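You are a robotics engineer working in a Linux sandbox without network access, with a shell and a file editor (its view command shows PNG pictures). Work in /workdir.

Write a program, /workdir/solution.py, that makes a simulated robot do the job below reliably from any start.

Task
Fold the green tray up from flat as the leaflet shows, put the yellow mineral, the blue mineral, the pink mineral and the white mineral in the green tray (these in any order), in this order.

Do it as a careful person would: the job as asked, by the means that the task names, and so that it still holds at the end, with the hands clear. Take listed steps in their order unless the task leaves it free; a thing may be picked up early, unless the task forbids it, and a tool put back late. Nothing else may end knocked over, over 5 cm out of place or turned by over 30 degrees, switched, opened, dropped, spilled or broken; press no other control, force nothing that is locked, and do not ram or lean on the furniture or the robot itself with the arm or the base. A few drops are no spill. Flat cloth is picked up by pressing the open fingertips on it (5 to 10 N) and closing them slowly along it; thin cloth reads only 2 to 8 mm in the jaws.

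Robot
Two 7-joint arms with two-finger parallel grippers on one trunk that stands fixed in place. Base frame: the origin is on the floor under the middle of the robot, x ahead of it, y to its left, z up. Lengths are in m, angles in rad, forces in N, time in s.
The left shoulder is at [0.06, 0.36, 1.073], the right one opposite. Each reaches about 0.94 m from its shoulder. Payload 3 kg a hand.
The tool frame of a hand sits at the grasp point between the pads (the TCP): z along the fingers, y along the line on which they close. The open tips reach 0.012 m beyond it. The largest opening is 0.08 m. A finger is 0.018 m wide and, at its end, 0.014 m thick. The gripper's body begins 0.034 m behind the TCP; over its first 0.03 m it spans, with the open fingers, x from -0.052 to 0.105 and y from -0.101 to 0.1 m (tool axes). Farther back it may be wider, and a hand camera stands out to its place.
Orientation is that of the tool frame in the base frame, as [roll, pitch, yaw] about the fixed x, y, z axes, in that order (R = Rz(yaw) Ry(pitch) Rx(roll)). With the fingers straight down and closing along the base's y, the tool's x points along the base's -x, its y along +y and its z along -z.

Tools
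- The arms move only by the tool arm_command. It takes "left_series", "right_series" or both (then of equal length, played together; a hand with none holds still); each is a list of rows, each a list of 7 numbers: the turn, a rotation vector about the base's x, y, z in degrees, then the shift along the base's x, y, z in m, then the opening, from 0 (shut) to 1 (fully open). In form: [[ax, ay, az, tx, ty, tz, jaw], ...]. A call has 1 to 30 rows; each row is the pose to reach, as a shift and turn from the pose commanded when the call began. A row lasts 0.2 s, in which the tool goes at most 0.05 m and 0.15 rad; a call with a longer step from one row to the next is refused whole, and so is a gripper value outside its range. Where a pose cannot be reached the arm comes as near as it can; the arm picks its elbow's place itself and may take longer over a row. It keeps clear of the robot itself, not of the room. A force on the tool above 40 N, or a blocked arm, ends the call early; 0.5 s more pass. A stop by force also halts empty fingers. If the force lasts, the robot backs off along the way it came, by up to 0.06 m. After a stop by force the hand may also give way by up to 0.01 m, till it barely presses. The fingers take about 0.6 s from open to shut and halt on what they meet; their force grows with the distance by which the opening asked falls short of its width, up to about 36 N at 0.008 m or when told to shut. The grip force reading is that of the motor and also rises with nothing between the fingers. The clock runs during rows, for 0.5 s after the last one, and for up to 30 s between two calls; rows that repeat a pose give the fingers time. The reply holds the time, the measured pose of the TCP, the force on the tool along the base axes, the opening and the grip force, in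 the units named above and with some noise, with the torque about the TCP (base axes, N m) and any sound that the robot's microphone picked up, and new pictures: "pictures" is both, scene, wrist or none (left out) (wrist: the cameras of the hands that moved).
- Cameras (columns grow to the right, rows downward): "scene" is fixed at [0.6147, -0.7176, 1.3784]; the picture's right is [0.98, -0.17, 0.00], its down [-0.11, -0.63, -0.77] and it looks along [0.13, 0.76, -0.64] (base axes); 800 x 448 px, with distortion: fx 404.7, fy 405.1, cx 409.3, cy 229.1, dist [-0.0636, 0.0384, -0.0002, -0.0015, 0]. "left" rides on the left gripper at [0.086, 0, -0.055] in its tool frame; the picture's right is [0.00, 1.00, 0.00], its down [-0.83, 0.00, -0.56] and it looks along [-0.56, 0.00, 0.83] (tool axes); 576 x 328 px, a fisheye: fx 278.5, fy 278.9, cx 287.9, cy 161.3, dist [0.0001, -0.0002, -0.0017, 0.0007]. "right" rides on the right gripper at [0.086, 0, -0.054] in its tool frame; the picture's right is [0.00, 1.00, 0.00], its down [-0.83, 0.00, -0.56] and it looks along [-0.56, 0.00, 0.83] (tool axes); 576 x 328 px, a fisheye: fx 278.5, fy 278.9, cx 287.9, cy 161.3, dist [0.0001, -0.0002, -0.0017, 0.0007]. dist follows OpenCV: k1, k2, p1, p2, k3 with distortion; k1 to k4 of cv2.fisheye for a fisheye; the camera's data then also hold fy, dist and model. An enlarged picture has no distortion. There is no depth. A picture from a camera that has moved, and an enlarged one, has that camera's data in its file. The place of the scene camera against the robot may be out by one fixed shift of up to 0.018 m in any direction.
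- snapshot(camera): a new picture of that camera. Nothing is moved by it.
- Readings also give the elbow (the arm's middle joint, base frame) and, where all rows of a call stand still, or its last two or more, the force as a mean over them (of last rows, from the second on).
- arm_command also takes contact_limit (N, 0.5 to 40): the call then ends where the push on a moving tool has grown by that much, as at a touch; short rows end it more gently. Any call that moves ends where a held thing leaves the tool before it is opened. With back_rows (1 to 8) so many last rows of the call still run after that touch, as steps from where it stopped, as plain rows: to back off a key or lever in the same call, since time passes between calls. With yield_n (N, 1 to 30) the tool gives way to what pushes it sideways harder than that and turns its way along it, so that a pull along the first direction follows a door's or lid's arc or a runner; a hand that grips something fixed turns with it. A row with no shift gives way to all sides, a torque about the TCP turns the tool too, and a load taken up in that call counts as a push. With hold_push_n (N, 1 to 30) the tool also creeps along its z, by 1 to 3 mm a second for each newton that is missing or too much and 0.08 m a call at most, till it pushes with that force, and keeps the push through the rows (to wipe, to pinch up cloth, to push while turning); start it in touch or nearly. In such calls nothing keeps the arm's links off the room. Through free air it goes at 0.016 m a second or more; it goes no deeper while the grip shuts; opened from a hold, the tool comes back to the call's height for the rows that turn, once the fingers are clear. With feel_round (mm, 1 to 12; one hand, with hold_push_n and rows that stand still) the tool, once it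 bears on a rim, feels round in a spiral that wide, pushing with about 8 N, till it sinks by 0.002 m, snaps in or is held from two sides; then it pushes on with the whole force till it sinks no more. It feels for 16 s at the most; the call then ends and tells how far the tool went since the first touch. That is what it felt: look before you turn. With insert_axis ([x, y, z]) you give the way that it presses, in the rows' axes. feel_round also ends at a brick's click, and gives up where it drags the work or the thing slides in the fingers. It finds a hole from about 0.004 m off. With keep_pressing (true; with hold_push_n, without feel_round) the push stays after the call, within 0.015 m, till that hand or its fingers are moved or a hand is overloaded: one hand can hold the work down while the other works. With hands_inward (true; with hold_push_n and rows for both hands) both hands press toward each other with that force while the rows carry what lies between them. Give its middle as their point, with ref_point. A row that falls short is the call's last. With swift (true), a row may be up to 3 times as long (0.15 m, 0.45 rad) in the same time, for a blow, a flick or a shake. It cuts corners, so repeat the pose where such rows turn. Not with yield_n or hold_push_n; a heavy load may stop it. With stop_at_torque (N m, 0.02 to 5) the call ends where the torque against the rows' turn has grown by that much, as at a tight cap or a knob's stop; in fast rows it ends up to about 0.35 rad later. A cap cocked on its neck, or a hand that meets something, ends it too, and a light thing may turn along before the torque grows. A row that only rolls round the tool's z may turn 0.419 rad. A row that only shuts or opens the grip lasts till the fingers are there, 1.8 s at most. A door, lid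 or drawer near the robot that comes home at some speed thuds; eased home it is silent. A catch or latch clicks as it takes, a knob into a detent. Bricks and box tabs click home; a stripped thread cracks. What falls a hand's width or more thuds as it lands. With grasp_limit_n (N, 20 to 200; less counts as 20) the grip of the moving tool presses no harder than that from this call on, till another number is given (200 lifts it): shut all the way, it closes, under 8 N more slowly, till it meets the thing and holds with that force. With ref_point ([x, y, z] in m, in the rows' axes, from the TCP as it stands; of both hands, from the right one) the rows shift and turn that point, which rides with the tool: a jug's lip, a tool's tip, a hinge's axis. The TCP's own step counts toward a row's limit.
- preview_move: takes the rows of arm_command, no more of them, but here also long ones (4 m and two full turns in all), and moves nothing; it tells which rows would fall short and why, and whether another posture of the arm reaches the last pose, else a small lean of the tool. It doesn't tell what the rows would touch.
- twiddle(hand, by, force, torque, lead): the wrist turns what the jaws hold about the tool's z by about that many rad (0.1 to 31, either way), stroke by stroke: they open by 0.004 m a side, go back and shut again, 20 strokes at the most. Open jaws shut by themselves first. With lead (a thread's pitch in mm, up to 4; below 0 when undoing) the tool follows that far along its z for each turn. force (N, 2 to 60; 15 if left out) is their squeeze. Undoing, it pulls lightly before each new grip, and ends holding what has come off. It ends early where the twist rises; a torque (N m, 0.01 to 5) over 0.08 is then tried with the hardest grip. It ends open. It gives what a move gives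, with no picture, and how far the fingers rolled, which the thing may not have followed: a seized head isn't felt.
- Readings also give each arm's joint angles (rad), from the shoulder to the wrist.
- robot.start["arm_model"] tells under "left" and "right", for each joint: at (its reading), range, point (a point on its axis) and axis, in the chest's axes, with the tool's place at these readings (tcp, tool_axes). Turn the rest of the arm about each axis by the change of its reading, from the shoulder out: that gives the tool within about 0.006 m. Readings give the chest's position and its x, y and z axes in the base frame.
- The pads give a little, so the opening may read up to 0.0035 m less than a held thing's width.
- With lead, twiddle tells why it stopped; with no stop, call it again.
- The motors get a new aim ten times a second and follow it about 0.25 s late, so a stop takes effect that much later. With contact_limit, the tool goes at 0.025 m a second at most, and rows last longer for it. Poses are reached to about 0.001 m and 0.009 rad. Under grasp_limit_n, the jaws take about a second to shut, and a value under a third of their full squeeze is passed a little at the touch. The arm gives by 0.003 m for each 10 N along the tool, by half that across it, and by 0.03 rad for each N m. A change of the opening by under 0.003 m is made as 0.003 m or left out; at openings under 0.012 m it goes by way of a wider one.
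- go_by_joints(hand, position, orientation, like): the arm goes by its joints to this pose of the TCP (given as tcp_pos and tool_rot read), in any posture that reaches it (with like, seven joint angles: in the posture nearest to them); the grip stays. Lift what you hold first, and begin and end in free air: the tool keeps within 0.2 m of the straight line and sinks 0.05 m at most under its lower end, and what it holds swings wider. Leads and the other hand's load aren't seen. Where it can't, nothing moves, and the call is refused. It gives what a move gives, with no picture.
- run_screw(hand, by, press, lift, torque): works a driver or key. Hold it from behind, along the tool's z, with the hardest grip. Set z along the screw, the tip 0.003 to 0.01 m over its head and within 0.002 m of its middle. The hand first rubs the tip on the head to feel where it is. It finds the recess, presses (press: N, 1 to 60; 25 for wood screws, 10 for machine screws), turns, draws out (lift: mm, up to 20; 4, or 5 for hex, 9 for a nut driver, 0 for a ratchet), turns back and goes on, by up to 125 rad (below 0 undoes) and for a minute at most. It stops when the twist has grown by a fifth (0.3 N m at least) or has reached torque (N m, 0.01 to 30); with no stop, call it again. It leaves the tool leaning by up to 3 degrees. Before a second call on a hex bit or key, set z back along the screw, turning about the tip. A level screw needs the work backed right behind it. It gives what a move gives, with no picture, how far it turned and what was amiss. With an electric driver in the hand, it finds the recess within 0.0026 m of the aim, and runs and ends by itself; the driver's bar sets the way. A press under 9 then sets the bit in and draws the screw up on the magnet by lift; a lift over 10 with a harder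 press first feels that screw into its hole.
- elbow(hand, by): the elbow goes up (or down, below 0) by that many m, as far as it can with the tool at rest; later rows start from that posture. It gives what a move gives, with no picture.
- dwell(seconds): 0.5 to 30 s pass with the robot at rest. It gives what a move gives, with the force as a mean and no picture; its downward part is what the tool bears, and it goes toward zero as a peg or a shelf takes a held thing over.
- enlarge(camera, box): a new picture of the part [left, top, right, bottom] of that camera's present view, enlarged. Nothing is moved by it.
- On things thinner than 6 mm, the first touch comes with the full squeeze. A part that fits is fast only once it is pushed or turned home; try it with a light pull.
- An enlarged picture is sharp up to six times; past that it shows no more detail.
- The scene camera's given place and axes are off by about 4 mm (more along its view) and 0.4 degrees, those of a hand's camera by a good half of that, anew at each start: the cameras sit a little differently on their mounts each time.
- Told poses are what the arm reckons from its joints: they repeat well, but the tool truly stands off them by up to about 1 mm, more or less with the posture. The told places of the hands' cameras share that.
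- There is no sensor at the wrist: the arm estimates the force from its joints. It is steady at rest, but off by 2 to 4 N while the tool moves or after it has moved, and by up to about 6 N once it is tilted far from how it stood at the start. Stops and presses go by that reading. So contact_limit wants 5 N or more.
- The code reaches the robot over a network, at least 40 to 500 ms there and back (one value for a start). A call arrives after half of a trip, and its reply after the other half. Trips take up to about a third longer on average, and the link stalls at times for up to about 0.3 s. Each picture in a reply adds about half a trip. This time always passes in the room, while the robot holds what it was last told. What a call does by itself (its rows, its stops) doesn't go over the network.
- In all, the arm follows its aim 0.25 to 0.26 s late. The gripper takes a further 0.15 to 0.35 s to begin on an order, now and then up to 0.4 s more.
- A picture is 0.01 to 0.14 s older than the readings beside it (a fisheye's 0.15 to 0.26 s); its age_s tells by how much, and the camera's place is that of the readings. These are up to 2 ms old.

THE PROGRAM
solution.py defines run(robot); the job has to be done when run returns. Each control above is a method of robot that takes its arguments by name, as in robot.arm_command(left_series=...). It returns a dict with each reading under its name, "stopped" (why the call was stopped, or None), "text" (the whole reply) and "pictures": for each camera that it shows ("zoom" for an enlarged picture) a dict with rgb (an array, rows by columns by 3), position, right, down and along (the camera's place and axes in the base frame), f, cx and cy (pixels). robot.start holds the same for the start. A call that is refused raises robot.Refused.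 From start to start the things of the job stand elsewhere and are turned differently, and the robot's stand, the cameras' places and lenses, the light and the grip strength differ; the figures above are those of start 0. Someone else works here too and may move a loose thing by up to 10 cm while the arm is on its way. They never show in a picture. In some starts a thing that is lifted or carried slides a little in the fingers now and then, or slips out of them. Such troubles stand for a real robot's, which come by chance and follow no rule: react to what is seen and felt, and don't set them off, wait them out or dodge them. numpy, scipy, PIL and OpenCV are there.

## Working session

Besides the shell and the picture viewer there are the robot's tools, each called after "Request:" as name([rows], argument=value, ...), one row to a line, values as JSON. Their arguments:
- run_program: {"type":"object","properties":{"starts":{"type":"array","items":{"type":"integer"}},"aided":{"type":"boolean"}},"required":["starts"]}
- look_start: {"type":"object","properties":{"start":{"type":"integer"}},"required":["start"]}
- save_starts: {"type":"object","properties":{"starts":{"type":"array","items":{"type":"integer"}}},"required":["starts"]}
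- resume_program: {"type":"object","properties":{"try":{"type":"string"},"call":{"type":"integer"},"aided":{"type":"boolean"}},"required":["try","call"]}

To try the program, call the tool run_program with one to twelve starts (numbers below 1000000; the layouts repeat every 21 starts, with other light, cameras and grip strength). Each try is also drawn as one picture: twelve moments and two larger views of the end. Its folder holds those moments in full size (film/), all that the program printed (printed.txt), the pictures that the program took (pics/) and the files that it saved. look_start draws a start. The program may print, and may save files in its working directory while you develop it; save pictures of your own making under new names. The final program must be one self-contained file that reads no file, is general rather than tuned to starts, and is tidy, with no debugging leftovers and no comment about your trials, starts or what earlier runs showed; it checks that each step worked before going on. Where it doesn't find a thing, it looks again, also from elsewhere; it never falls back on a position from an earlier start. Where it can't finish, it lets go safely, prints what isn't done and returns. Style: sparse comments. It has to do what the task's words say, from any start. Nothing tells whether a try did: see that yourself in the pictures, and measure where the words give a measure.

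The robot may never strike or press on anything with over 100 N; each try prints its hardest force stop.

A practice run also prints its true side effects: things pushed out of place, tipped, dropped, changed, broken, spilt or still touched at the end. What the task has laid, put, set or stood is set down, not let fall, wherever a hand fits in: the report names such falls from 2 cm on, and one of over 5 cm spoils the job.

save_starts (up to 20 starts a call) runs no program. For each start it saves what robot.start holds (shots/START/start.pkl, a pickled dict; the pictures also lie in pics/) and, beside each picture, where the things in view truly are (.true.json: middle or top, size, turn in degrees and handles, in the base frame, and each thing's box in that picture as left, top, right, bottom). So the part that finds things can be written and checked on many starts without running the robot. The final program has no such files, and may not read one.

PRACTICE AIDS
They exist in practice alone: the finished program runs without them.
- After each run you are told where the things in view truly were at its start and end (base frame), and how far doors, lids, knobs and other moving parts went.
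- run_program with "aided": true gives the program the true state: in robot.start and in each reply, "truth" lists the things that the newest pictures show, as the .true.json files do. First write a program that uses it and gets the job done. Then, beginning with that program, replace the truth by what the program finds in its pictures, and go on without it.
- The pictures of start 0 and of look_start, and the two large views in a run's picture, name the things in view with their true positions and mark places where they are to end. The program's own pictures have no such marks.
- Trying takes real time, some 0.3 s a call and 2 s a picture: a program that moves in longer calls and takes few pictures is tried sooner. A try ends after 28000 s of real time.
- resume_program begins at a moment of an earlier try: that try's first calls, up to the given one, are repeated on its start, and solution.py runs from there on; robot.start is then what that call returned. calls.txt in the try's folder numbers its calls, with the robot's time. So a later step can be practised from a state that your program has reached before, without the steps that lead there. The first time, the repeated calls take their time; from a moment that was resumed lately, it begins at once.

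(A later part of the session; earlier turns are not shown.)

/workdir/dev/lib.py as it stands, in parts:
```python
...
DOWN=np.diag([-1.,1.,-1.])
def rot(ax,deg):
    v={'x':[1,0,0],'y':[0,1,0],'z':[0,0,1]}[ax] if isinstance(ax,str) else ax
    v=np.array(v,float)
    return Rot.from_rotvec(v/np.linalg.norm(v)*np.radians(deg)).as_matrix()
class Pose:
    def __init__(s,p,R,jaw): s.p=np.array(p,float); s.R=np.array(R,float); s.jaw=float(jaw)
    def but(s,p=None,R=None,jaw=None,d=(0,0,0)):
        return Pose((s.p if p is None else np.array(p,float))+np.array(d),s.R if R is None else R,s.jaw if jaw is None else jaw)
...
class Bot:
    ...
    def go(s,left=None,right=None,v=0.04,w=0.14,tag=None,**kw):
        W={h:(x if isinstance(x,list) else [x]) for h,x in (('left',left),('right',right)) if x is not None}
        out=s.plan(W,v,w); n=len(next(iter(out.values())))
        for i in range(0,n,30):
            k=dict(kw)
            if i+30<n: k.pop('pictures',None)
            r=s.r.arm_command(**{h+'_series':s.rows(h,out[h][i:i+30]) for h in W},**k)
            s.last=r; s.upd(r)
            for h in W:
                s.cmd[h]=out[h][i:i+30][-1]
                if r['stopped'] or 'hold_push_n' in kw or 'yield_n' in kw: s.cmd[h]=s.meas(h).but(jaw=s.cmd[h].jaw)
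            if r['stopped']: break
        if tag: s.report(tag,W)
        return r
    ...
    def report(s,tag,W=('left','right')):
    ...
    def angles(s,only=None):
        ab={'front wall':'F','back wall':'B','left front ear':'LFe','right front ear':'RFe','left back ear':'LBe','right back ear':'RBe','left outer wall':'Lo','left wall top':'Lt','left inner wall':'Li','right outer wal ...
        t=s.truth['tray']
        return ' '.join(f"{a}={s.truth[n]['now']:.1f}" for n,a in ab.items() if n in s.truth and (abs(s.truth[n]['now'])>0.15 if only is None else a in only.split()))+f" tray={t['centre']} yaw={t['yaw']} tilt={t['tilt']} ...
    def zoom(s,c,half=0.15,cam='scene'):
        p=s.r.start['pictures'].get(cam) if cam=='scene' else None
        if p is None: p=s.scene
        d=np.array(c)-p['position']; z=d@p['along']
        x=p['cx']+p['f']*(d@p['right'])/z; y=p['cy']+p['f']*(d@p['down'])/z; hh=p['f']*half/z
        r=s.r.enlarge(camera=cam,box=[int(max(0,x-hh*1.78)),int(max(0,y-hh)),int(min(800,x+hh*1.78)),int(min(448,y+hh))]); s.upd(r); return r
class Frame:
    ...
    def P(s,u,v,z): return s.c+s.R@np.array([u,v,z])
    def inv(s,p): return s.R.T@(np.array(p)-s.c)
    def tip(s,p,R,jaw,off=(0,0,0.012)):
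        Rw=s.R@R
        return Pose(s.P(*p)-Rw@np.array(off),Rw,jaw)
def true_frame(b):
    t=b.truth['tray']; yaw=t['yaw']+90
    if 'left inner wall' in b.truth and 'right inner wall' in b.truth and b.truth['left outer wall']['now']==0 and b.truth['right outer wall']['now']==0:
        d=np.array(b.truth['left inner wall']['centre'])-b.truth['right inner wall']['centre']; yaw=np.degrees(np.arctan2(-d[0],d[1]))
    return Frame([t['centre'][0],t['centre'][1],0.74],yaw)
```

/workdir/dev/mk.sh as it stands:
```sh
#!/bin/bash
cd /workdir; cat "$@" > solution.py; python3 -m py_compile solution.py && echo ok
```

Request:
run_program(starts=[8], aided=true)

```text
start 8: the program ran to its end; ended at 25 s after 14 calls; force stops 0; side effects: sp tray is still touched; picture: runs/009_start8/film.png
truly, at the start (base frame, m): green tray middle [0.739, -0.075, 0.741], turned -93.0 degrees; yellow mineral middle [0.639, 0.184, 0.758], turned -66.0 degrees; green tray inside top [0.743, -0.075, 0.743], turned -93.0 degrees; blue mineral middle [0.716, 0.218, 0.759], turned -123.0 degrees; pink mineral middle [0.686, -0.375, 0.759], turned -64.0 degrees; white mineral middle [0.811, -0.361, 0.759], turned -50.0 degrees; green tray left front ear middle [0.661, 0.046, 0.741], turned to 0.0 degrees (shut 90.0, open 0.0); green tray right front ear middle [0.649, -0.187, 0.741], turned to 0.0 degrees (shut 90.0, open 0.0); green tray front wall middle [0.654, -0.071, 0.741], turned to 0.0 degrees (shut 90.0, open 0.0); green tray left inner wall middle [0.748, 0.096, 0.741], turned to 0.0 degrees (shut 90.0, open 0.0); green tray left wall top middle [0.747, 0.069, 0.741], turned to 0.0 degrees (shut 90.0, open 0.0); green tray left outer wall middle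 [0.745, 0.042, 0.741], turned to 0.0 degrees (shut 90.0, open 0.0); green tray right inner wall middle [0.73, -0.247, 0.741], turned to 0.0 degrees (shut 90.0, open 0.0); green tray right wall top middle [0.731, -0.22, 0.741], turned to 0.0 degrees (shut 90.0, open 0.0); green tray right outer wall middle [0.733, -0.193, 0.741], turned to 0.0 degrees (shut 90.0, open 0.0); green tray left back ear middle [0.83, 0.037, 0.741], turned to 0.0 degrees (shut 90.0, open 0.0)
truly, at the end (base frame, m): green tray middle [0.74, -0.077, 0.741], turned -93.0 degrees; yellow mineral middle [0.639, 0.184, 0.758], turned -66.0 degrees; green tray inside top [0.744, -0.077, 0.743], turned -93.0 degrees; blue mineral middle [0.716, 0.218, 0.759], turned -123.0 degrees; white mineral middle [0.811, -0.361, 0.759], turned -50.0 degrees; green tray right outer wall middle [0.734, -0.194, 0.742], turned to 0.0 degrees (shut 90.0, open 0.0); green tray left inner wall middle [0.749, 0.094, 0.742], turned to -0.5 degrees (shut 90.0, open 0.0); green tray left wall top middle [0.748, 0.068, 0.742], turned to -0.6 degrees (shut 90.0, open 0.0); green tray right wall top middle [0.733, -0.222, 0.742], turned to -0.0 degrees (shut 90.0, open 0.0); green tray left outer wall middle [0.747, 0.04, 0.742], turned to 0.5 degrees (shut 90.0, open 0.0); green tray right front ear middle [0.65, -0.189, 0.742], turned to 0.0 degrees (shut 90.0, open 0.0); green tray right back ear middle [0.818, -0.198, 0.742], turned to 0.0 degrees (shut 90.0, open 0.0); green tray right inner wall middle [0.731, -0.249, 0.742], turned to -0.0 degrees (shut 90.0, open 0.0); green tray front wall middle [0.655, -0.073, 0.742], turned to 0.0 degrees (shut 90.0, open 0.0); green tray back wall middle [0.826, -0.082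, 0.742], turned to 0.0 degrees (shut 90.0, open 0.0); green tray left front ear middle [0.662, 0.044, 0.742], turned to 0.0 degrees (shut 90.0, open 0.0)
truly, parts that move: green tray left front ear turns from 90 (shut) to 0 (open) degrees: 0 at the start, 0 to 0 on the way, 0 at the end; green tray right front ear turns from 90 (shut) to 0 (open) degrees: 0 at the start, 0 to 0 on the way, 0 at the end; green tray front wall turns from 90 (shut) to 0 (open) degrees: 0 at the start, 0 to 0 on the way, 0 at the end; green tray left inner wall turns from 90 (shut) to 0 (open) degrees: 0 at the start, -0.5 to 11.4 on the way, -0.5 at the end; green tray left wall top turns from 90 (shut) to 0 (open) degrees: 0 at the start, -0.6 to 12 on the way, -0.6 at the end; green tray left outer wall turns from 90 (shut) to 0 (open) degrees: 0 at the start, 0 to 6.5 on the way, 0.5 at the end; green tray right inner wall turns from 90 (shut) to 0 (open) degrees: 0 at the start, 0 to 0 on the way, -0 at the end; green tray right wall top turns from 90 (shut) to 0 (open) degrees: 0 at the start, 0 to 0 on the way, -0 at the end
[ 0.739 -0.075  0.74 ] -3.0040199786950685
[press] t=6.5 L e=[-0.3  0.   1.7] 0.3deg F=[-0.1  0.7  3.6] g=0.0801 R e=[ 0.7 -0.2  8.2] 0.2deg F=[-4.5 -1.8 14.1] g=0.0801
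[push] t=8.3 L e=[0.7 5.  1.4] 0.6deg F=[-0.5 10.   2.9] g=0.0801
 tray=[0.74, -0.076, 0.741] yaw=-93.0 tilt=0 [0.0005 0.1532 0.0168]
[a1] t=9.2 L e=[ 0.6  4.8 -0.3] 0.4deg F=[-0.1  9.7  1.9] g=0.0801
 tray=[0.74, -0.076, 0.741] yaw=-93.0 tilt=0
[a2] t=10.0 L e=[ 0.5  4.5 -1. ] 0.3deg F=[ 0.5  9.3 -0.7] g=0.0801
Lo=0.5 tray=[0.74, -0.077, 0.741] yaw=-93.0 tilt=0
[a4] t=11.0 L e=[ 0.4  4.3 -0.2] 0.3deg F=[ 0.7  9.1 -0.7] g=0.0801
Lo=1.9 Lt=1.1 Li=0.8 tray=[0.74, -0.077, 0.741] yaw=-93.0 tilt=0
[a8] t=12.4 L e=[ 0.4  4.1 -0.7] 0.3deg F=[ 0.5  8.6 -0.9] g=0.0801
Lo=2.0 Lt=4.5 Li=4.2 tray=[0.74, -0.077, 0.741] yaw=-93.0 tilt=0
[a14] t=14.0 L e=[0.3 3.5 0.2] 0.3deg F=[-1.1  8.5  0.6] g=0.0801
Lo=3.7 Lt=9.2 Li=8.8 tray=[0.74, -0.077, 0.741] yaw=-93.0 tilt=0
[a20] t=15.6 L e=[ 0.3  3.1 -0.2] 0.3deg F=[-0.8  8.   1.7] g=0.0801
Lo=6.5 Lt=12.0 Li=11.4 tray=[0.74, -0.077, 0.741] yaw=-93.0 tilt=0
[a30] t=18.0 L e=[-0.6 -0.4  0.5] 0.1deg F=[-1.   0.6  0.1] g=0.0801
Lo=0.6 Lt=-0.6 Li=-0.5 tray=[0.74, -0.077, 0.741] yaw=-93.0 tilt=0
[away] t=18.8 L e=[-1.2 -1.2  0.8] 0.2deg F=[-3.  -0.8  0.3] g=0.0801
Lo=0.5 Lt=-0.6 Li=-0.5 tray=[0.74, -0.077, 0.741] yaw=-93.0 tilt=0
Lo=0.5 Lt=-0.6 Li=-0.5 tray=[0.74, -0.077, 0.741] yaw=-93.0 tilt=0
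```

```bash
cd /workdir; cat > dev/e1.py <<'E'
def run(robot):
    b=Bot(robot); T=true_frame(b); print(T.c,T.yaw)
    Rr=rot('x',20)@rot('z',90)@DOWN
    Rl=rot('x',-6)@DOWN
    g=0.06; J=g/0.08
    toe=(0,g/2,0.012)
    b.go(right=T.tip((0.0,-0.07,0.1),Rr,1),left=T.tip((0,0.205,0.1),Rl,J,toe))
    b.go(right=T.tip((0.0,-0.07,0.014),Rr,1),left=T.tip((0,0.205,0.01),Rl,J,toe))
    b.go(right=T.tip((0.0,-0.07,-0.002),Rr,1),left=T.tip((0,0.205,0.000),Rl,J,toe),v=0.004,tag='press')
    def at(v,z): return T.tip((0,0.093+v,z),Rl,J,toe)
    b.go(left=at(0.094,0),v=0.003,tag='push')
    for p in ((0.092,0.018),(0.083,0.026),(0.07,0.034),(0.05,0.045),(0.025,0.055),(0.0,0.06),(-0.015,0.06)):
        b.go(left=at(*p),v=0.004,tag=f'{p}'); print(b.angles())
    b.zoom(T.P(-0.0,0.1,0.02),0.12)
    for p in ((0.025,0.055),(0.05,0.045),(0.07,0.034),(0.11,0.03)):
        b.go(left=at(*p),v=0.01,tag=f'{p}'); print(b.angles())
    b.go(left=at(0.12,0.15),tag='away',pictures='both');print(b.angles())
    robot.dwell(seconds=10)
    b.zoom(T.P(-0.0,0.1,0.02),0.12); print(b.angles())
E
dev/mk.sh dev/lib.py dev/e1.py
```

```text
ok
```

Request:
run_program(starts=[8], aided=true)

```text
start 8: the program ran to its end; ended at 38 s after 19 calls; force stops 0; side effects: sp tray is still touched; picture: runs/010_start8/film.png
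truly, at the start (base frame, m): green tray middle [0.739, -0.075, 0.741], turned -93.0 degrees; yellow mineral middle [0.639, 0.184, 0.758], turned -66.0 degrees; green tray inside top [0.743, -0.075, 0.743], turned -93.0 degrees; blue mineral middle [0.716, 0.218, 0.759], turned -123.0 degrees; pink mineral middle [0.686, -0.375, 0.759], turned -64.0 degrees; white mineral middle [0.811, -0.361, 0.759], turned -50.0 degrees; green tray left front ear middle [0.661, 0.046, 0.741], turned to 0.0 degrees (shut 90.0, open 0.0); green tray right front ear middle [0.649, -0.187, 0.741], turned to 0.0 degrees (shut 90.0, open 0.0); green tray front wall middle [0.654, -0.071, 0.741], turned to 0.0 degrees (shut 90.0, open 0.0); green tray left inner wall middle [0.748, 0.096, 0.741], turned to 0.0 degrees (shut 90.0, open 0.0); green tray left wall top middle [0.747, 0.069, 0.741], turned to 0.0 degrees (shut 90.0, open 0.0); green tray left outer wall middle [0.745, 0.042, 0.741], turned to 0.0 degrees (shut 90.0, open 0.0); green tray right inner wall middle [0.73, -0.247, 0.741], turned to 0.0 degrees (shut 90.0, open 0.0); green tray right wall top middle [0.731, -0.22, 0.741], turned to 0.0 degrees (shut 90.0, open 0.0); green tray right outer wall middle [0.733, -0.193, 0.741], turned to 0.0 degrees (shut 90.0, open 0.0); green tray left back ear middle [0.83, 0.037, 0.741], turned to 0.0 degrees (shut 90.0, open 0.0)
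truly, at the end (base frame, m): green tray middle [0.741, -0.077, 0.741], turned -93.0 degrees; yellow mineral middle [0.639, 0.184, 0.758], turned -66.0 degrees; green tray inside top [0.745, -0.078, 0.743], turned -93.0 degrees; blue mineral middle [0.716, 0.218, 0.759], turned -123.0 degrees; green tray right outer wall middle [0.734, -0.195, 0.742], turned to 0.0 degrees (shut 90.0, open 0.0); green tray right wall top middle [0.733, -0.222, 0.742], turned to -0.0 degrees (shut 90.0, open 0.0); green tray right back ear middle [0.818, -0.199, 0.742], turned to 0.0 degrees (shut 90.0, open 0.0); green tray right front ear middle [0.65, -0.189, 0.742], turned to 0.0 degrees (shut 90.0, open 0.0); green tray right inner wall middle [0.731, -0.249, 0.742], turned to -0.0 degrees (shut 90.0, open 0.0); green tray back wall middle [0.826, -0.082, 0.742], turned to 0.0 degrees (shut 90.0, open 0.0); green tray front wall middle [0.655, -0.073, 0.742], turned to 0.0 degrees (shut 90.0, open 0.0); green tray left inner wall middle [0.75, 0.094, 0.742], turned to -0.5 degrees (shut 90.0, open 0.0); green tray left wall top middle [0.749, 0.067, 0.742], turned to -0.6 degrees (shut 90.0, open 0.0); green tray left outer wall middle [0.747, 0.04, 0.742], turned to 0.9 degrees (shut 90.0, open 0.0); green tray left front ear middle [0.663, 0.044, 0.742], turned to 0.0 degrees (shut 90.0, open 0.0); green tray left back ear middle [0.831, 0.035, 0.742], turned to 0.0 degrees (shut 90.0, open 0.0)
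truly, parts that move: green tray left front ear turns from 90 (shut) to 0 (open) degrees: 0 at the start, 0 to 0 on the way, 0 at the end; green tray right front ear turns from 90 (shut) to 0 (open) degrees: 0 at the start, 0 to 0 on the way, 0 at the end; green tray front wall turns from 90 (shut) to 0 (open) degrees: 0 at the start, 0 to 0 on the way, 0 at the end; green tray left inner wall turns from 90 (shut) to 0 (open) degrees: 0 at the start, -0.5 to 6 on the way, -0.5 at the end; green tray left wall top turns from 90 (shut) to 0 (open) degrees: 0 at the start, -0.6 to 6.4 on the way, -0.6 at the end; green tray left outer wall turns from 90 (shut) to 0 (open) degrees: 0 at the start, 0 to 3.5 on the way, 0.9 at the end; green tray right inner wall turns from 90 (shut) to 0 (open) degrees: 0 at the start, 0 to 0 on the way, -0 at the end; green tray right wall top turns from 90 (shut) to 0 (open) degrees: 0 at the start, 0 to 0 on the way, -0 at the end
[ 0.739 -0.075  0.74 ] -3.0040199786950685
[press] t=5.9 L e=[-0.3 -0.2  1.6] 0.3deg F=[-0.9 -1.1  2.6] g=0.0599 R e=[ 1.1 -0.4  7.6] 0.3deg F=[-5.2 -2.5 14.7] g=0.0798
[push] t=7.7 L e=[0.4 5.  1.5] 0.7deg F=[-0.9 10.4  2. ] g=0.0616
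[(0.092, 0.018)] t=9.3 L e=[0.4 3.4 0.4] 0.5deg F=[ 1.7  6.1 -1.3] g=0.0613
Lo=3.5 Lt=6.4 Li=6.0 tray=[0.74, -0.077, 0.741] yaw=-93.0 tilt=0
[(0.083, 0.026)] t=10.7 L e=[-0.4 -0.3  0.5] 0.3deg F=[-0.6 -0.3 -0.4] g=0.0599
Lo=0.9 Lt=-0.6 Li=-0.5 tray=[0.74, -0.078, 0.741] yaw=-93.0 tilt=0
[(0.07, 0.034)] t=12.1 L e=[-0.1 -0.1  0.6] 0.3deg F=[-0.7  0.3 -1. ] g=0.0599
Lo=0.9 Lt=-0.6 Li=-0.5 tray=[0.74, -0.078, 0.741] yaw=-93.0 tilt=0
[(0.05, 0.045)] t=13.9 L e=[-0.3 -0.4  0.4] 0.3deg F=[-2.1  1.5  0.6] g=0.0599
Lo=0.9 Lt=-0.6 Li=-0.5 tray=[0.74, -0.078, 0.741] yaw=-93.0 tilt=0
[(0.025, 0.055)] t=16.7 L e=[-0.2  0.1 -0.5] 0.3deg F=[-1.1  0.   0.3] g=0.0599
Lo=0.9 Lt=-0.6 Li=-0.5 tray=[0.741, -0.078, 0.741] yaw=-93.0 tilt=0
[(0.0, 0.06)] t=18.7 L e=[-0.2 -0.7 -0.5] 0.3deg F=[-1.7  1.  -0.4] g=0.0599
Lo=0.9 Lt=-0.6 Li=-0.5 tray=[0.741, -0.078, 0.741] yaw=-93.0 tilt=0
[(-0.015, 0.06)] t=20.1 L e=[-0.2 -0.3 -0.5] 0.3deg F=[ 0.5  1.4 -0.1] g=0.0599
Lo=0.9 Lt=-0.6 Li=-0.5 tray=[0.741, -0.078, 0.741] yaw=-93.0 tilt=0
[(0.025, 0.055)] t=21.8 L e=[-0.5 -1.1 -0.6] 0.2deg F=[-0.3 -0.3  0.8] g=0.0599
Lo=0.9 Lt=-0.6 Li=-0.5 tray=[0.741, -0.078, 0.741] yaw=-93.0 tilt=0
[(0.05, 0.045)] t=23.1 L e=[-0.6 -0.1 -0.5] 0.2deg F=[-0.1 -0.8  0.5] g=0.0599
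Lo=0.9 Lt=-0.6 Li=-0.5 tray=[0.741, -0.078, 0.741] yaw=-93.0 tilt=0
[(0.07, 0.034)] t=24.2 L e=[-0.3 -0.4 -0.5] 0.2deg F=[-0.6  0.2  1.2] g=0.0599
Lo=0.9 Lt=-0.6 Li=-0.5 tray=[0.741, -0.078, 0.741] yaw=-93.0 tilt=0
[(0.11, 0.03)] t=25.9 L e=[-0.2 -0.8 -0.2] 0.2deg F=[-0.7  0.3 -0.2] g=0.0599
Lo=0.9 Lt=-0.6 Li=-0.5 tray=[0.741, -0.078, 0.741] yaw=-93.0 tilt=0
[away] t=27.4 L e=[-0.7 -0.3 -0.1] 0.2deg F=[ 0.1  1.2 -1.1] g=0.0599
Lo=0.9 Lt=-0.6 Li=-0.5 tray=[0.741, -0.078, 0.741] yaw=-93.0 tilt=0
Lo=0.9 Lt=-0.6 Li=-0.5 tray=[0.741, -0.077, 0.741] yaw=-93.0 tilt=0
```

```bash
cd /workdir; cat > dev/kin.py <<'E'
class Arm:
    def __init__(s,model,chest):
        s.at=np.array(model['at']); s.lim=np.array(model['range'])
        s.pt=np.array(model['point'])+chest; s.ax=np.array(model['axis']); s.ax/=np.linalg.norm(s.ax,axis=1)[:,None]
        s.tcp=np.array(model['tcp'])+chest; s.R0=Rot.from_matrix(np.array(model['tool_axes']).T).as_matrix()
    def fk(s,q):
        Rs=Rot.from_rotvec(s.ax*(np.array(q)-s.at)[:,None]).as_matrix()
        R=np.eye(3); t=np.zeros(3); pts=[]; axs=[]
        for i in range(7):
            pts.append(R@s.pt[i]+t); axs.append(R@s.ax[i])
            t=t+R@(s.pt[i]-Rs[i]@s.pt[i]); R=R@Rs[i]
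        return R@s.tcp+t,R@s.R0,np.array(pts),np.array(axs)
    def ik(s,p,R,q0,it=60,pull=0.0):
        q=np.array(q0,float)
        for k in range(it):
            pp,RR,pts,axs=s.fk(q)
            e=np.r_[p-pp,0.3*Rot.from_matrix(R@RR.T).as_rotvec()]
            if np.linalg.norm(e)<2e-4 and (pull==0 or k>it//2): break
            J=np.vstack([np.cross(axs,pp-pts).T,0.3*axs.T])
            Ji=J.T@np.linalg.inv(J@J.T+1e-4*np.eye(6)); dq=Ji@e
            if pull and k<=it//2:
                m=np.minimum(q-s.lim[:,0],s.lim[:,1]-q); g=np.sign(s.lim.mean(1)-q)*np.exp(-m/0.3)
                dq+=pull*(np.eye(7)-Ji@J)@g
            q=np.clip(q+dq*min(1,0.3/(np.abs(dq).max()+1e-9)),s.lim[:,0],s.lim[:,1])
        return q,np.linalg.norm(e)
    def margin(s,q): return np.minimum(q-s.lim[:,0],s.lim[:,1]-q)
E
cat > tmp/k1.py <<'E'
import pickle
exec(open('dev/lib.py').read()); exec(open('dev/kin.py').read())
d=pickle.load(open('shots/0/start.pkl','rb'))
A={h:Arm(d['arm_model'][h],np.array(d['chest position'])) for h in ('left','right')}
print(A['left'].fk([0.435, 0.468, 0.188, 1.887, -0.119, 0.801, 0.73])[0],A['right'].fk([0.04, 0.935, 0.255, 1.539, 0.641, 0.702, -0.361])[0])
rng=np.random.default_rng(0)
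def best(h,p,R,n=6):
    a=A[h]; out=[]
    for k in range(n):
        q0=a.at+(rng.normal(size=7)*0.7 if k else 0)
        q,e=a.ik(np.array(p),R,q0,pull=0.5,it=80)
        if e<1e-3: out.append((a.margin(q).min(),q))
    return max(out,key=lambda x:x[0]) if out else (-1,None)
if __name__=='__main__':
  for p in ([0.47,0.05,0.74],[0.6,0.05,0.76],[0.75,0.05,0.76]):
    print(p)
    for az in range(-180,180,45):   # direction the fingers point to
        o=''
        for tilt in (30,45,60,90):
            for flip in (0,180):
                R=rot('z',az)@rot('y',-tilt)@DOWN@rot('z',flip)
                m,q=best('left',p,R,3); o+=f' t{tilt}{"D" if flip==0 else "U"}:{m:5.2f}'
        print('  az',az,o)
E
time python3 tmp/k1.py
```

```text
[ 0.5789 -0.0025  0.9014] [ 0.7289 -0.1231  0.7676]
[0.47, 0.05, 0.74]
  az -180  t30D: 0.94 t30U: 1.02 t45D: 0.82 t45U: 0.88 t60D: 0.66 t60U: 0.70 t90D: 0.09 t90U: 0.09
  az -135  t30D: 0.86 t30U: 0.89 t45D: 0.97 t45U: 1.01 t60D: 0.87 t60U: 0.91 t90D: 0.61 t90U: 0.62
  az -90  t30D: 0.69 t30U: 0.80 t45D: 0.68 t45U: 0.80 t60D: 0.71 t60U: 0.80 t90D: 0.62 t90U: 0.81
  az -45  t30D: 0.53 t30U: 0.50 t45D: 0.09 t45U: 0.13 t60D:-1.00 t60U:-1.00 t90D: 0.20 t90U: 0.49
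  az 0  t30D: 0.28 t30U: 0.80 t45D: 0.12 t45U: 0.69 t60D: 0.08 t60U: 0.64 t90D:-1.00 t90U: 0.77
  az 45  t30D: 0.72 t30U: 0.88 t45D: 0.47 t45U: 0.93 t60D: 0.28 t60U: 0.97 t90D: 0.25 t90U: 0.71
  az 90  t30D: 0.24 t30U: 1.03 t45D: 0.12 t45U: 0.91 t60D: 0.05 t60U: 0.77 t90D: 0.18 t90U: 0.37
  az 135  t30D: 0.06 t30U: 0.98 t45D:-1.00 t45U: 0.82 t60D:-1.00 t60U: 0.61 t90D:-1.00 t90U:-1.00
[0.6, 0.05, 0.76]
  az -180  t30D: 0.73 t30U: 0.78 t45D: 0.52 t45U: 0.54 t60D:-1.00 t60U:-1.00 t90D:-1.00 t90U:-1.00
  az -135  t30D: 0.88 t30U: 0.92 t45D: 0.77 t45U: 0.82 t60D: 0.65 t60U: 0.68 t90D: 0.29 t90U: 0.29
  az -90  t30D: 0.82 t30U: 1.02 t45D: 0.81 t45U: 0.98 t60D: 0.78 t60U: 0.94 t90D: 0.72 t90U: 0.72
  az -45  t30D: 0.33 t30U: 0.55 t45D:-1.00 t45U: 0.42 t60D:-1.00 t60U: 0.15 t90D:-1.00 t90U: 0.48
  az 0  t30D: 0.54 t30U: 0.91 t45D: 0.45 t45U: 0.74 t60D: 0.08 t60U: 0.59 t90D: 0.00 t90U: 0.66
  az 45  t30D: 0.70 t30U: 1.00 t45D: 0.47 t45U: 0.95 t60D: 0.27 t60U: 0.88 t90D: 0.05 t90U: 0.64
  az 90  t30D: 0.26 t30U: 0.86 t45D: 0.14 t45U: 0.73 t60D: 0.03 t60U: 0.55 t90D:-1.00 t90U:-1.00
  az 135  t30D:-1.00 t30U: 0.75 t45D: 0.05 t45U: 0.45 t60D:-1.00 t60U:-1.00 t90D:-1.00 t90U:-1.00
[0.75, 0.05, 0.76]
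  az -180  t30D:-1.00 t30U:-1.00 t45D:-1.00 t45U:-1.00 t60D:-1.00 t60U:-1.00 t90D:-1.00 t90U:-1.00
  az -135  t30D:-1.00 t30U:-1.00 t45D:-1.00 t45U:-1.00 t60D:-1.00 t60U:-1.00 t90D:-1.00 t90U:-1.00
  az -90  t30D: 0.69 t30U: 0.69 t45D: 0.65 t45U: 0.67 t60D: 0.61 t60U: 0.60 t90D: 0.38 t90U: 0.38
  az -45  t30D: 0.67 t30U: 0.29 t45D: 0.36 t45U: 0.73 t60D: 0.47 t60U: 0.53 t90D:-1.00 t90U: 0.53
  az 0  t30D: 0.75 t30U: 0.74 t45D: 0.40 t45U: 0.74 t60D: 0.21 t60U: 0.63 t90D:-1.00 t90U: 0.56
  az 45  t30D: 0.56 t30U: 0.67 t45D: 0.40 t45U: 0.65 t60D: 0.24 t60U: 0.58 t90D:-1.00 t90U: 0.33
  az 90  t30D:-1.00 t30U:-1.00 t45D:-1.00 t45U:-1.00 t60D:-1.00 t60U:-1.00 t90D:-1.00 t90U:-1.00
  az 135  t30D:-1.00 t30U:-1.00 t45D:-1.00 t45U:-1.00 t60D:-1.00 t60U:-1.00 t90D:-1.00 t90U:-1.00
real	0m5.429s
user	0m5.487s
sys	0m0.063s
```

```bash
cd /workdir; cat > dev/e1.py <<'E'
def run(robot):
    b=Bot(robot); T=true_frame(b); print(T.c,T.yaw)
    b.go(right=T.tip((0.0,0,0.1),DOWN,1),left=b.cmd['left'].but(d=(-0.1,0.15,0)))
    b.go(right=T.tip((0.0,0,0.01),DOWN,1))
    b.go(right=T.tip((0.0,0,0.000),DOWN,1),v=0.004,tag='press')
    T2=Frame([0.70,-0.03,0.74],0)
    b.go(right=T2.tip((0.0,0,0.000),DOWN,1),v=0.01,tag='slide'); print(b.angles())
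    T=true_frame(b)
    b.go(right=[b.cmd['right'].but(d=(0,0,0.02)),T.tip((0.13,0,0.02),DOWN,1),T.tip((0.13,0,0.0005),DOWN,1)])
    T2=Frame([0.568,-0.03,0.74],0)
    b.go(right=T2.tip((0.1185,0,0.0005),DOWN,1),v=0.015,tag='push'); print(b.angles())
    T=true_frame(b)
    Rr=rot('x',35)@rot('z',-90)@DOWN
    b.go(right=[b.cmd['right'].but(d=(0.01,0,0.05)),T.tip((0.015,-0.05,0.06),Rr,0.8),T.tip((0.015,-0.05,0.015),Rr,0.8)])
    b.go(right=T.tip((0.015,-0.05,0.000),Rr,0.8),v=0.004,tag='press')
    Rl=rot('y',-35)@DOWN
    toe=(-0.009,0,0.012)
    b.go(left=[T.tip((-0.15,0.07,0.1),Rl,0,toe),T.tip((-0.15,0.07,-0.03),Rl,0,toe),T.tip((-0.095,0.07,-0.03),Rl,0,toe)],tag='under')
E
dev/mk.sh dev/lib.py dev/e1.py
```

```text
ok
```

Request:
run_program(starts=[7], aided=true)

```text
start 7: the program ran to its end; ended at 20 s after 9 calls; force stops 1, the hardest at 190 N; side effects: none; picture: runs/011_start7/film.png
truly, at the start (base frame, m): green tray middle [0.72, -0.08, 0.741], turned -92.0 degrees; yellow mineral middle [0.63, 0.228, 0.758], turned -90.0 degrees; green tray inside top [0.724, -0.08, 0.743], turned -92.0 degrees; blue mineral middle [0.769, 0.227, 0.759], turned -110.0 degrees; pink mineral middle [0.606, -0.298, 0.759], turned -61.0 degrees; white mineral middle [0.748, -0.335, 0.759], turned -39.0 degrees; green tray right front ear middle [0.632, -0.194, 0.741], turned to 0.0 degrees (shut 90.0, open 0.0); green tray right inner wall middle [0.714, -0.252, 0.741], turned to 0.0 degrees (shut 90.0, open 0.0); green tray right wall top middle [0.715, -0.225, 0.741], turned to 0.0 degrees (shut 90.0, open 0.0); green tray right outer wall middle [0.716, -0.198, 0.741], turned to 0.0 degrees (shut 90.0, open 0.0); green tray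 left front ear middle [0.639, 0.039, 0.741], turned to 0.0 degrees (shut 90.0, open 0.0); green tray front wall middle [0.634, -0.078, 0.741], turned to 0.0 degrees (shut 90.0, open 0.0); green tray left inner wall middle [0.726, 0.091, 0.741], turned to 0.0 degrees (shut 90.0, open 0.0); green tray left wall top middle [0.725, 0.064, 0.741], turned to 0.0 degrees (shut 90.0, open 0.0); green tray left outer wall middle [0.724, 0.037, 0.741], turned to 0.0 degrees (shut 90.0, open 0.0); green tray right back ear middle [0.8, -0.2, 0.741], turned to 0.0 degrees (shut 90.0, open 0.0)
truly, at the end (base frame, m): green tray middle [0.707, -0.048, 0.741], turned -91.0 degrees; yellow mineral middle [0.63, 0.228, 0.758], turned -90.0 degrees; green tray inside top [0.711, -0.048, 0.743], turned -91.0 degrees; blue mineral middle [0.769, 0.227, 0.759], turned -110.0 degrees; pink mineral middle [0.606, -0.298, 0.759], turned -61.0 degrees; white mineral middle [0.748, -0.335, 0.759], turned -39.0 degrees; green tray right outer wall middle [0.706, -0.166, 0.742], turned to 0.0 degrees (shut 90.0, open 0.0); green tray front wall middle [0.622, -0.047, 0.742], turned to 0.0 degrees (shut 90.0, open 0.0); green tray right front ear middle [0.621, -0.164, 0.742], turned to 0.0 degrees (shut 90.0, open 0.0); green tray left front ear middle [0.625, 0.07, 0.742], turned to 0.0 degrees (shut 90.0, open 0.0); green tray right wall top middle [0.705, -0.193, 0.742], turned to 0.0 degrees (shut 90.0, open 0.0); green tray right inner wall middle [0.705, -0.22, 0.742], turned to 0.0 degrees (shut 90.0, open 0.0); green tray back wall middle [0.793, -0.049, 0.742], turned to 0.0 degrees (shut 90.0, open 0.0); green tray right back ear middle [0.79, -0.166, 0.742], turned to 0.0 degrees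 (shut 90.0, open 0.0); green tray left outer wall middle [0.709, 0.069, 0.742], turned to 0.0 degrees (shut 90.0, open 0.0); green tray left wall top middle [0.709, 0.097, 0.742], turned to -0.0 degrees (shut 90.0, open 0.0)
truly, parts that move: green tray right front ear turns from 90 (shut) to 0 (open) degrees: 0 at the start, 0 to 0 on the way, 0 at the end; green tray right inner wall turns from 90 (shut) to 0 (open) degrees: 0 at the start, 0 to 0 on the way, 0 at the end; green tray right wall top turns from 90 (shut) to 0 (open) degrees: 0 at the start, 0 to 0 on the way, 0 at the end; green tray right outer wall turns from 90 (shut) to 0 (open) degrees: 0 at the start, 0 to 0 on the way, 0 at the end; green tray left front ear turns from 90 (shut) to 0 (open) degrees: 0 at the start, 0 to 0 on the way, 0 at the end; green tray front wall turns from 90 (shut) to 0 (open) degrees: 0 at the start, 0 to 0 on the way, 0 at the end; green tray left inner wall turns from 90 (shut) to 0 (open) degrees: 0 at the start, 0 to 0 on the way, -0 at the end; green tray left wall top turns from 90 (shut) to 0 (open) degrees: 0 at the start, 0 to 0 on the way, -0 at the end
[ 0.72 -0.08  0.74] -2.003699838123188
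[press] t=5.3 R e=[0.5 0.1 3.5] 0.3deg F=[-1.7 -1.4  6.6] g=0.0799
[slide] t=7.1 R e=[ 1.3 -0.9  3.7] 0.2deg F=[-0.4 -2.2  7.3] g=0.0799
 tray=[0.707, -0.048, 0.741] yaw=-91.0 tilt=0
[push] t=11.6 R e=[-41.5   4.8  19.7] 0.1deg F=[-0.4  0.8 -0.5] g=0.0799
 tray=[0.707, -0.048, 0.741] yaw=-91.0 tilt=0
[press] t=16.8 R e=[-41.9   4.9  19.4] 0.3deg F=[ 1.  -0.4 -0.8] g=0.0652
[under] t=20.4 L e=[0. 0. 0.] 0.0deg F=[-2.4 -0.5  0.3] g=0.0004 STOP:stopped in row 14 (left hand): the force on the tool passed its limit at 19 | stops so far: 1, the hardest at 190 N
```

```bash
cd /workdir; python3 - <<'E'
s=open('dev/lib.py').read()
s=s.replace("""            if r['stopped']: break
""","""            if 'out of reach' in r['text'] or (r['stopped'] and 'contact_limit' not in kw):
                s.report('ABORT '+str(tag),W); print(s.angles()); raise Abort()
            if r['stopped']: break
""").replace("class Pose:","class Abort(Exception): pass\nclass Pose:")
s+='''
def run(robot):
    b=Bot(robot)
    try: job(robot,b)
    except Abort: robot.snapshot(camera='scene')
'''
open('dev/lib.py','w').write(s)
E
cat > dev/e1.py <<'E'
def job(robot,b):
    T=true_frame(b); print(T.c,T.yaw)
    RL=rot('z',-90)@DOWN; RR=rot('z',90)@DOWN
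    def both(T,u,z): return dict(left=T.tip((u,0.172,z),RL,0),right=T.tip((u,-0.172,z),RR,0))
    b.go(**both(T,0.085,0.08)); b.go(**both(T,0.085,0.012)); b.go(**both(T,0.085,0.0005),v=0.005)
    T2=Frame([0.555,-0.03,0.74],0)
    b.go(**both(T2,0.073,0.0005),v=0.012,tag='push'); print(b.angles())
    b.go(**both(T2,0.085,0.09))
    T=true_frame(b)
    assert T.c[0]<0.562
    Rr=rot('x',35)@rot('z',-90)@DOWN
    b.go(left=T.tip((-0.15,0.2,0.12),DOWN,0),right=T.tip((0.015,-0.15,0.12),DOWN,0.8))
    b.go(right=[T.tip((0.015,-0.05,0.06),Rr,0.8),T.tip((0.015,-0.05,0.018),Rr,0.8)])
    b.go(right=T.tip((0.015,-0.05,0.001),Rr,0.8),v=0.004,tag='press')
    Rl=rot('y',-35)@DOWN
    toe=(-0.009,0,0.012)
    b.go(left=[T.tip((-0.15,0.07,0.1),Rl,0,toe),T.tip((-0.15,0.07,0.03),Rl,0,toe)])
    b.go(left=[T.tip((-0.15,0.07,-0.03),Rl,0,toe),T.tip((-0.097,0.07,-0.03),Rl,0,toe)],v=0.008,tag='under')
    path=np.array([(-0.097,-0.03),(-0.097,-0.015),(-0.097,-0.005),(-0.095,0.005),(-0.090,0.012),(-0.082,0.02),(-0.072,0.027),(-0.0615,0.03),(-0.05,0.03)])
    P=[T.tip((u,0.07,z),Rl,0,toe) for u,z in path]
    for i in range(2,len(P)):
        b.go(left=P[max(0,i-5):i+1]+[P[i]]*3,v=0.006); F=b.last['left_mean force']; on=b.angles()
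        j=max(0,i-4)
        b.go(left=P[j:i][::-1]+[P[j]]*3,v=0.01); F2=b.last['left_mean force']
        print(path[i],F,F2,on,'->',b.angles('F'))
    b.go(left=T.tip((-0.15,0.07,0.0),Rl,0,toe),v=0.01,tag='away',pictures='both');print(b.angles())
    robot.dwell(seconds=15)
    b.zoom(T.P(-0.06,0,0.02),0.12); print(b.angles())
E
dev/mk.sh dev/lib.py dev/e1.py
```

```text
ok
```

Request:
run_program(starts=[16], aided=true)

```text
start 16: the program ran to its end; ended at 6 s after 3 calls; force stops 0; side effects: none; picture: runs/012_start16/film.png
truly, at the start (base frame, m): green tray middle [0.737, -0.031, 0.741], turned -95.0 degrees; yellow mineral middle [0.653, 0.224, 0.758], turned -118.0 degrees; green tray inside top [0.741, -0.031, 0.743], turned -95.0 degrees; blue mineral middle [0.816, 0.25, 0.759], turned -109.0 degrees; pink mineral middle [0.602, -0.316, 0.759], turned -114.0 degrees; white mineral middle [0.791, -0.348, 0.759], turned -101.0 degrees; green tray right front ear middle [0.642, -0.14, 0.741], turned to 0.0 degrees (shut 90.0, open 0.0); green tray left inner wall middle [0.752, 0.141, 0.741], turned to 0.0 degrees (shut 90.0, open 0.0); green tray left front ear middle [0.663, 0.093, 0.741], turned to 0.0 degrees (shut 90.0, open 0.0); green tray left wall top middle [0.749, 0.114, 0.741], turned to 0.0 degrees (shut 90.0, open 0.0); green tray left outer wall middle [0.747, 0.086, 0.741], turned to 0.0 degrees (shut 90.0, open 0.0); green tray right inner wall middle [0.722, -0.202, 0.741], turned to 0.0 degrees (shut 90.0, open 0.0); green tray right wall top middle [0.724, -0.175, 0.741], turned to 0.0 degrees (shut 90.0, open 0.0); green tray right outer wall middle [0.726, -0.148, 0.741], turned to 0.0 degrees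 (shut 90.0, open 0.0); green tray front wall middle [0.651, -0.023, 0.741], turned to 0.0 degrees (shut 90.0, open 0.0); green tray left back ear middle [0.831, 0.079, 0.741], turned to 0.0 degrees (shut 90.0, open 0.0)
truly, at the end (base frame, m): green tray middle [0.737, -0.031, 0.741], turned -95.0 degrees; yellow mineral middle [0.653, 0.224, 0.758], turned -118.0 degrees; green tray inside top [0.741, -0.031, 0.743], turned -95.0 degrees; blue mineral middle [0.816, 0.25, 0.759], turned -109.0 degrees; pink mineral middle [0.602, -0.316, 0.759], turned -114.0 degrees; white mineral middle [0.791, -0.348, 0.759], turned -101.0 degrees; green tray right back ear middle [0.81, -0.154, 0.741], turned to 0.0 degrees (shut 90.0, open 0.0); green tray right inner wall middle [0.722, -0.202, 0.741], turned to 0.0 degrees (shut 90.0, open 0.0); green tray right wall top middle [0.724, -0.175, 0.741], turned to 0.0 degrees (shut 90.0, open 0.0); green tray left back ear middle [0.831, 0.079, 0.741], turned to 0.0 degrees (shut 90.0, open 0.0); green tray right outer wall middle [0.726, -0.148, 0.741], turned to 0.0 degrees (shut 90.0, open 0.0); green tray left inner wall middle [0.752, 0.141, 0.741], turned to 0.0 degrees (shut 90.0, open 0.0); green tray left wall top middle [0.749, 0.114, 0.741], turned to 0.0 degrees (shut 90.0, open 0.0); green tray left outer wall middle [0.747, 0.086, 0.741], turned to 0.0 degrees (shut 90.0, open 0.0); green tray back wall middle [0.822, -0.038, 0.741], turned to -0.0 degrees (shut 90.0, open 0.0); green tray right front ear middle [0.642, -0.14, 0.741], turned to 0.0 degrees (shut 90.0, open 0.0)
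truly, parts that move: green tray right front ear turns from 90 (shut) to 0 (open) degrees: 0 at the start, 0 to 0 on the way, 0 at the end; green tray left inner wall turns from 90 (shut) to 0 (open) degrees: 0 at the start, 0 to 0 on the way, 0 at the end; green tray left front ear turns from 90 (shut) to 0 (open) degrees: 0 at the start, 0 to 0 on the way, 0 at the end; green tray left wall top turns from 90 (shut) to 0 (open) degrees: 0 at the start, 0 to 0 on the way, 0 at the end; green tray left outer wall turns from 90 (shut) to 0 (open) degrees: 0 at the start, 0 to 0 on the way, 0 at the end; green tray right inner wall turns from 90 (shut) to 0 (open) degrees: 0 at the start, 0 to 0 on the way, 0 at the end; green tray right wall top turns from 90 (shut) to 0 (open) degrees: 0 at the start, 0 to 0 on the way, 0 at the end; green tray right outer wall turns from 90 (shut) to 0 (open) degrees: 0 at the start, 0 to 0 on the way, 0 at the end
[ 0.737 -0.031  0.74 ] -4.998572417468452
[ABORT None] t=5.3 L e=[-2.5  0.7 68.1] 0.2deg F=[-1.7 -1.6 -1.7] g=0.0 R e=[ 0.2  0.6 34.3] 0.1deg F=[0.8 1.4 0.2] g=0.0 | left hand out of reach, approached as far as the arm can: row 1 (row 1: the arm is stretched; short by 0.034 m and 0.0 rad)
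 tray=[0.737, -0.031, 0.741] yaw=-95.0 tilt=0
```

```bash
cd /workdir; cat > dev/e1.py <<'E'
def job(robot,b):
    T=true_frame(b); print(T.c,T.yaw)
    RL=rot('z',-90)@DOWN; RR=rot('z',90)@DOWN
    b.go(right=T.tip((0.0,0,0.1),DOWN,1),left=b.cmd['left'].but(d=(-0.1,0.15,0)))
    b.go(right=T.tip((0.0,0,0.012),DOWN,1))
    b.go(right=T.tip((0.0,0,-0.002),DOWN,1),v=0.004,tag='press')
    b.go(right=T.tip((-0.1,0,-0.002),DOWN,1),v=0.01,tag='slide'); print(b.angles())
    b.go(right=T.tip((-0.1,0,0.1),DOWN,1))
    T=true_frame(b)
    def both(T,u,z): return dict(left=T.tip((u,0.172,z),RL,0),right=T.tip((u,-0.172,z),RR,0))
    b.go(**both(T,0.085,0.08)); b.go(**both(T,0.085,0.012)); b.go(**both(T,0.085,0.0005),v=0.005)
    T2=Frame([0.555,-0.03,0.74],0)
    b.go(**both(T2,0.073,0.0005),v=0.012,tag='push'); print(b.angles())
    b.go(**both(T2,0.085,0.09))
    T=true_frame(b)
    assert T.c[0]<0.562
    Rr=rot('x',35)@rot('z',-90)@DOWN
    b.go(left=T.tip((-0.15,0.2,0.12),DOWN,0),right=T.tip((0.015,-0.15,0.12),DOWN,0.8))
    b.go(right=[T.tip((0.015,-0.05,0.06),Rr,0.8),T.tip((0.015,-0.05,0.018),Rr,0.8)])
    b.go(right=T.tip((0.015,-0.05,0.001),Rr,0.8),v=0.004,tag='press')
    Rl=rot('y',-35)@DOWN
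    toe=(-0.009,0,0.012)
    b.go(left=[T.tip((-0.15,0.07,0.1),Rl,0,toe),T.tip((-0.15,0.07,0.03),Rl,0,toe)])
    b.go(left=[T.tip((-0.15,0.07,-0.03),Rl,0,toe),T.tip((-0.097,0.07,-0.03),Rl,0,toe)],v=0.008,tag='under')
    path=np.array([(-0.097,-0.03),(-0.097,-0.015),(-0.097,-0.005),(-0.095,0.005),(-0.090,0.012),(-0.082,0.02),(-0.072,0.027),(-0.0615,0.03),(-0.05,0.03)])
    P=[T.tip((u,0.07,z),Rl,0,toe) for u,z in path]
    for i in range(2,len(P)):
        b.go(left=P[max(0,i-5):i+1]+[P[i]]*3,v=0.006); F=b.last['left_mean force']; on=b.angles()
        j=max(0,i-4)
        b.go(left=P[j:i][::-1]+[P[j]]*3,v=0.01); F2=b.last['left_mean force']
        print(path[i],F,F2,on,'->',b.angles('F'))
    b.go(left=T.tip((-0.15,0.07,0.0),Rl,0,toe),v=0.01,tag='away',pictures='both');print(b.angles())
    robot.dwell(seconds=15)
    b.zoom(T.P(-0.06,0,0.02),0.12); print(b.angles())
E
dev/mk.sh dev/lib.py dev/e1.py
```

```text
ok
```

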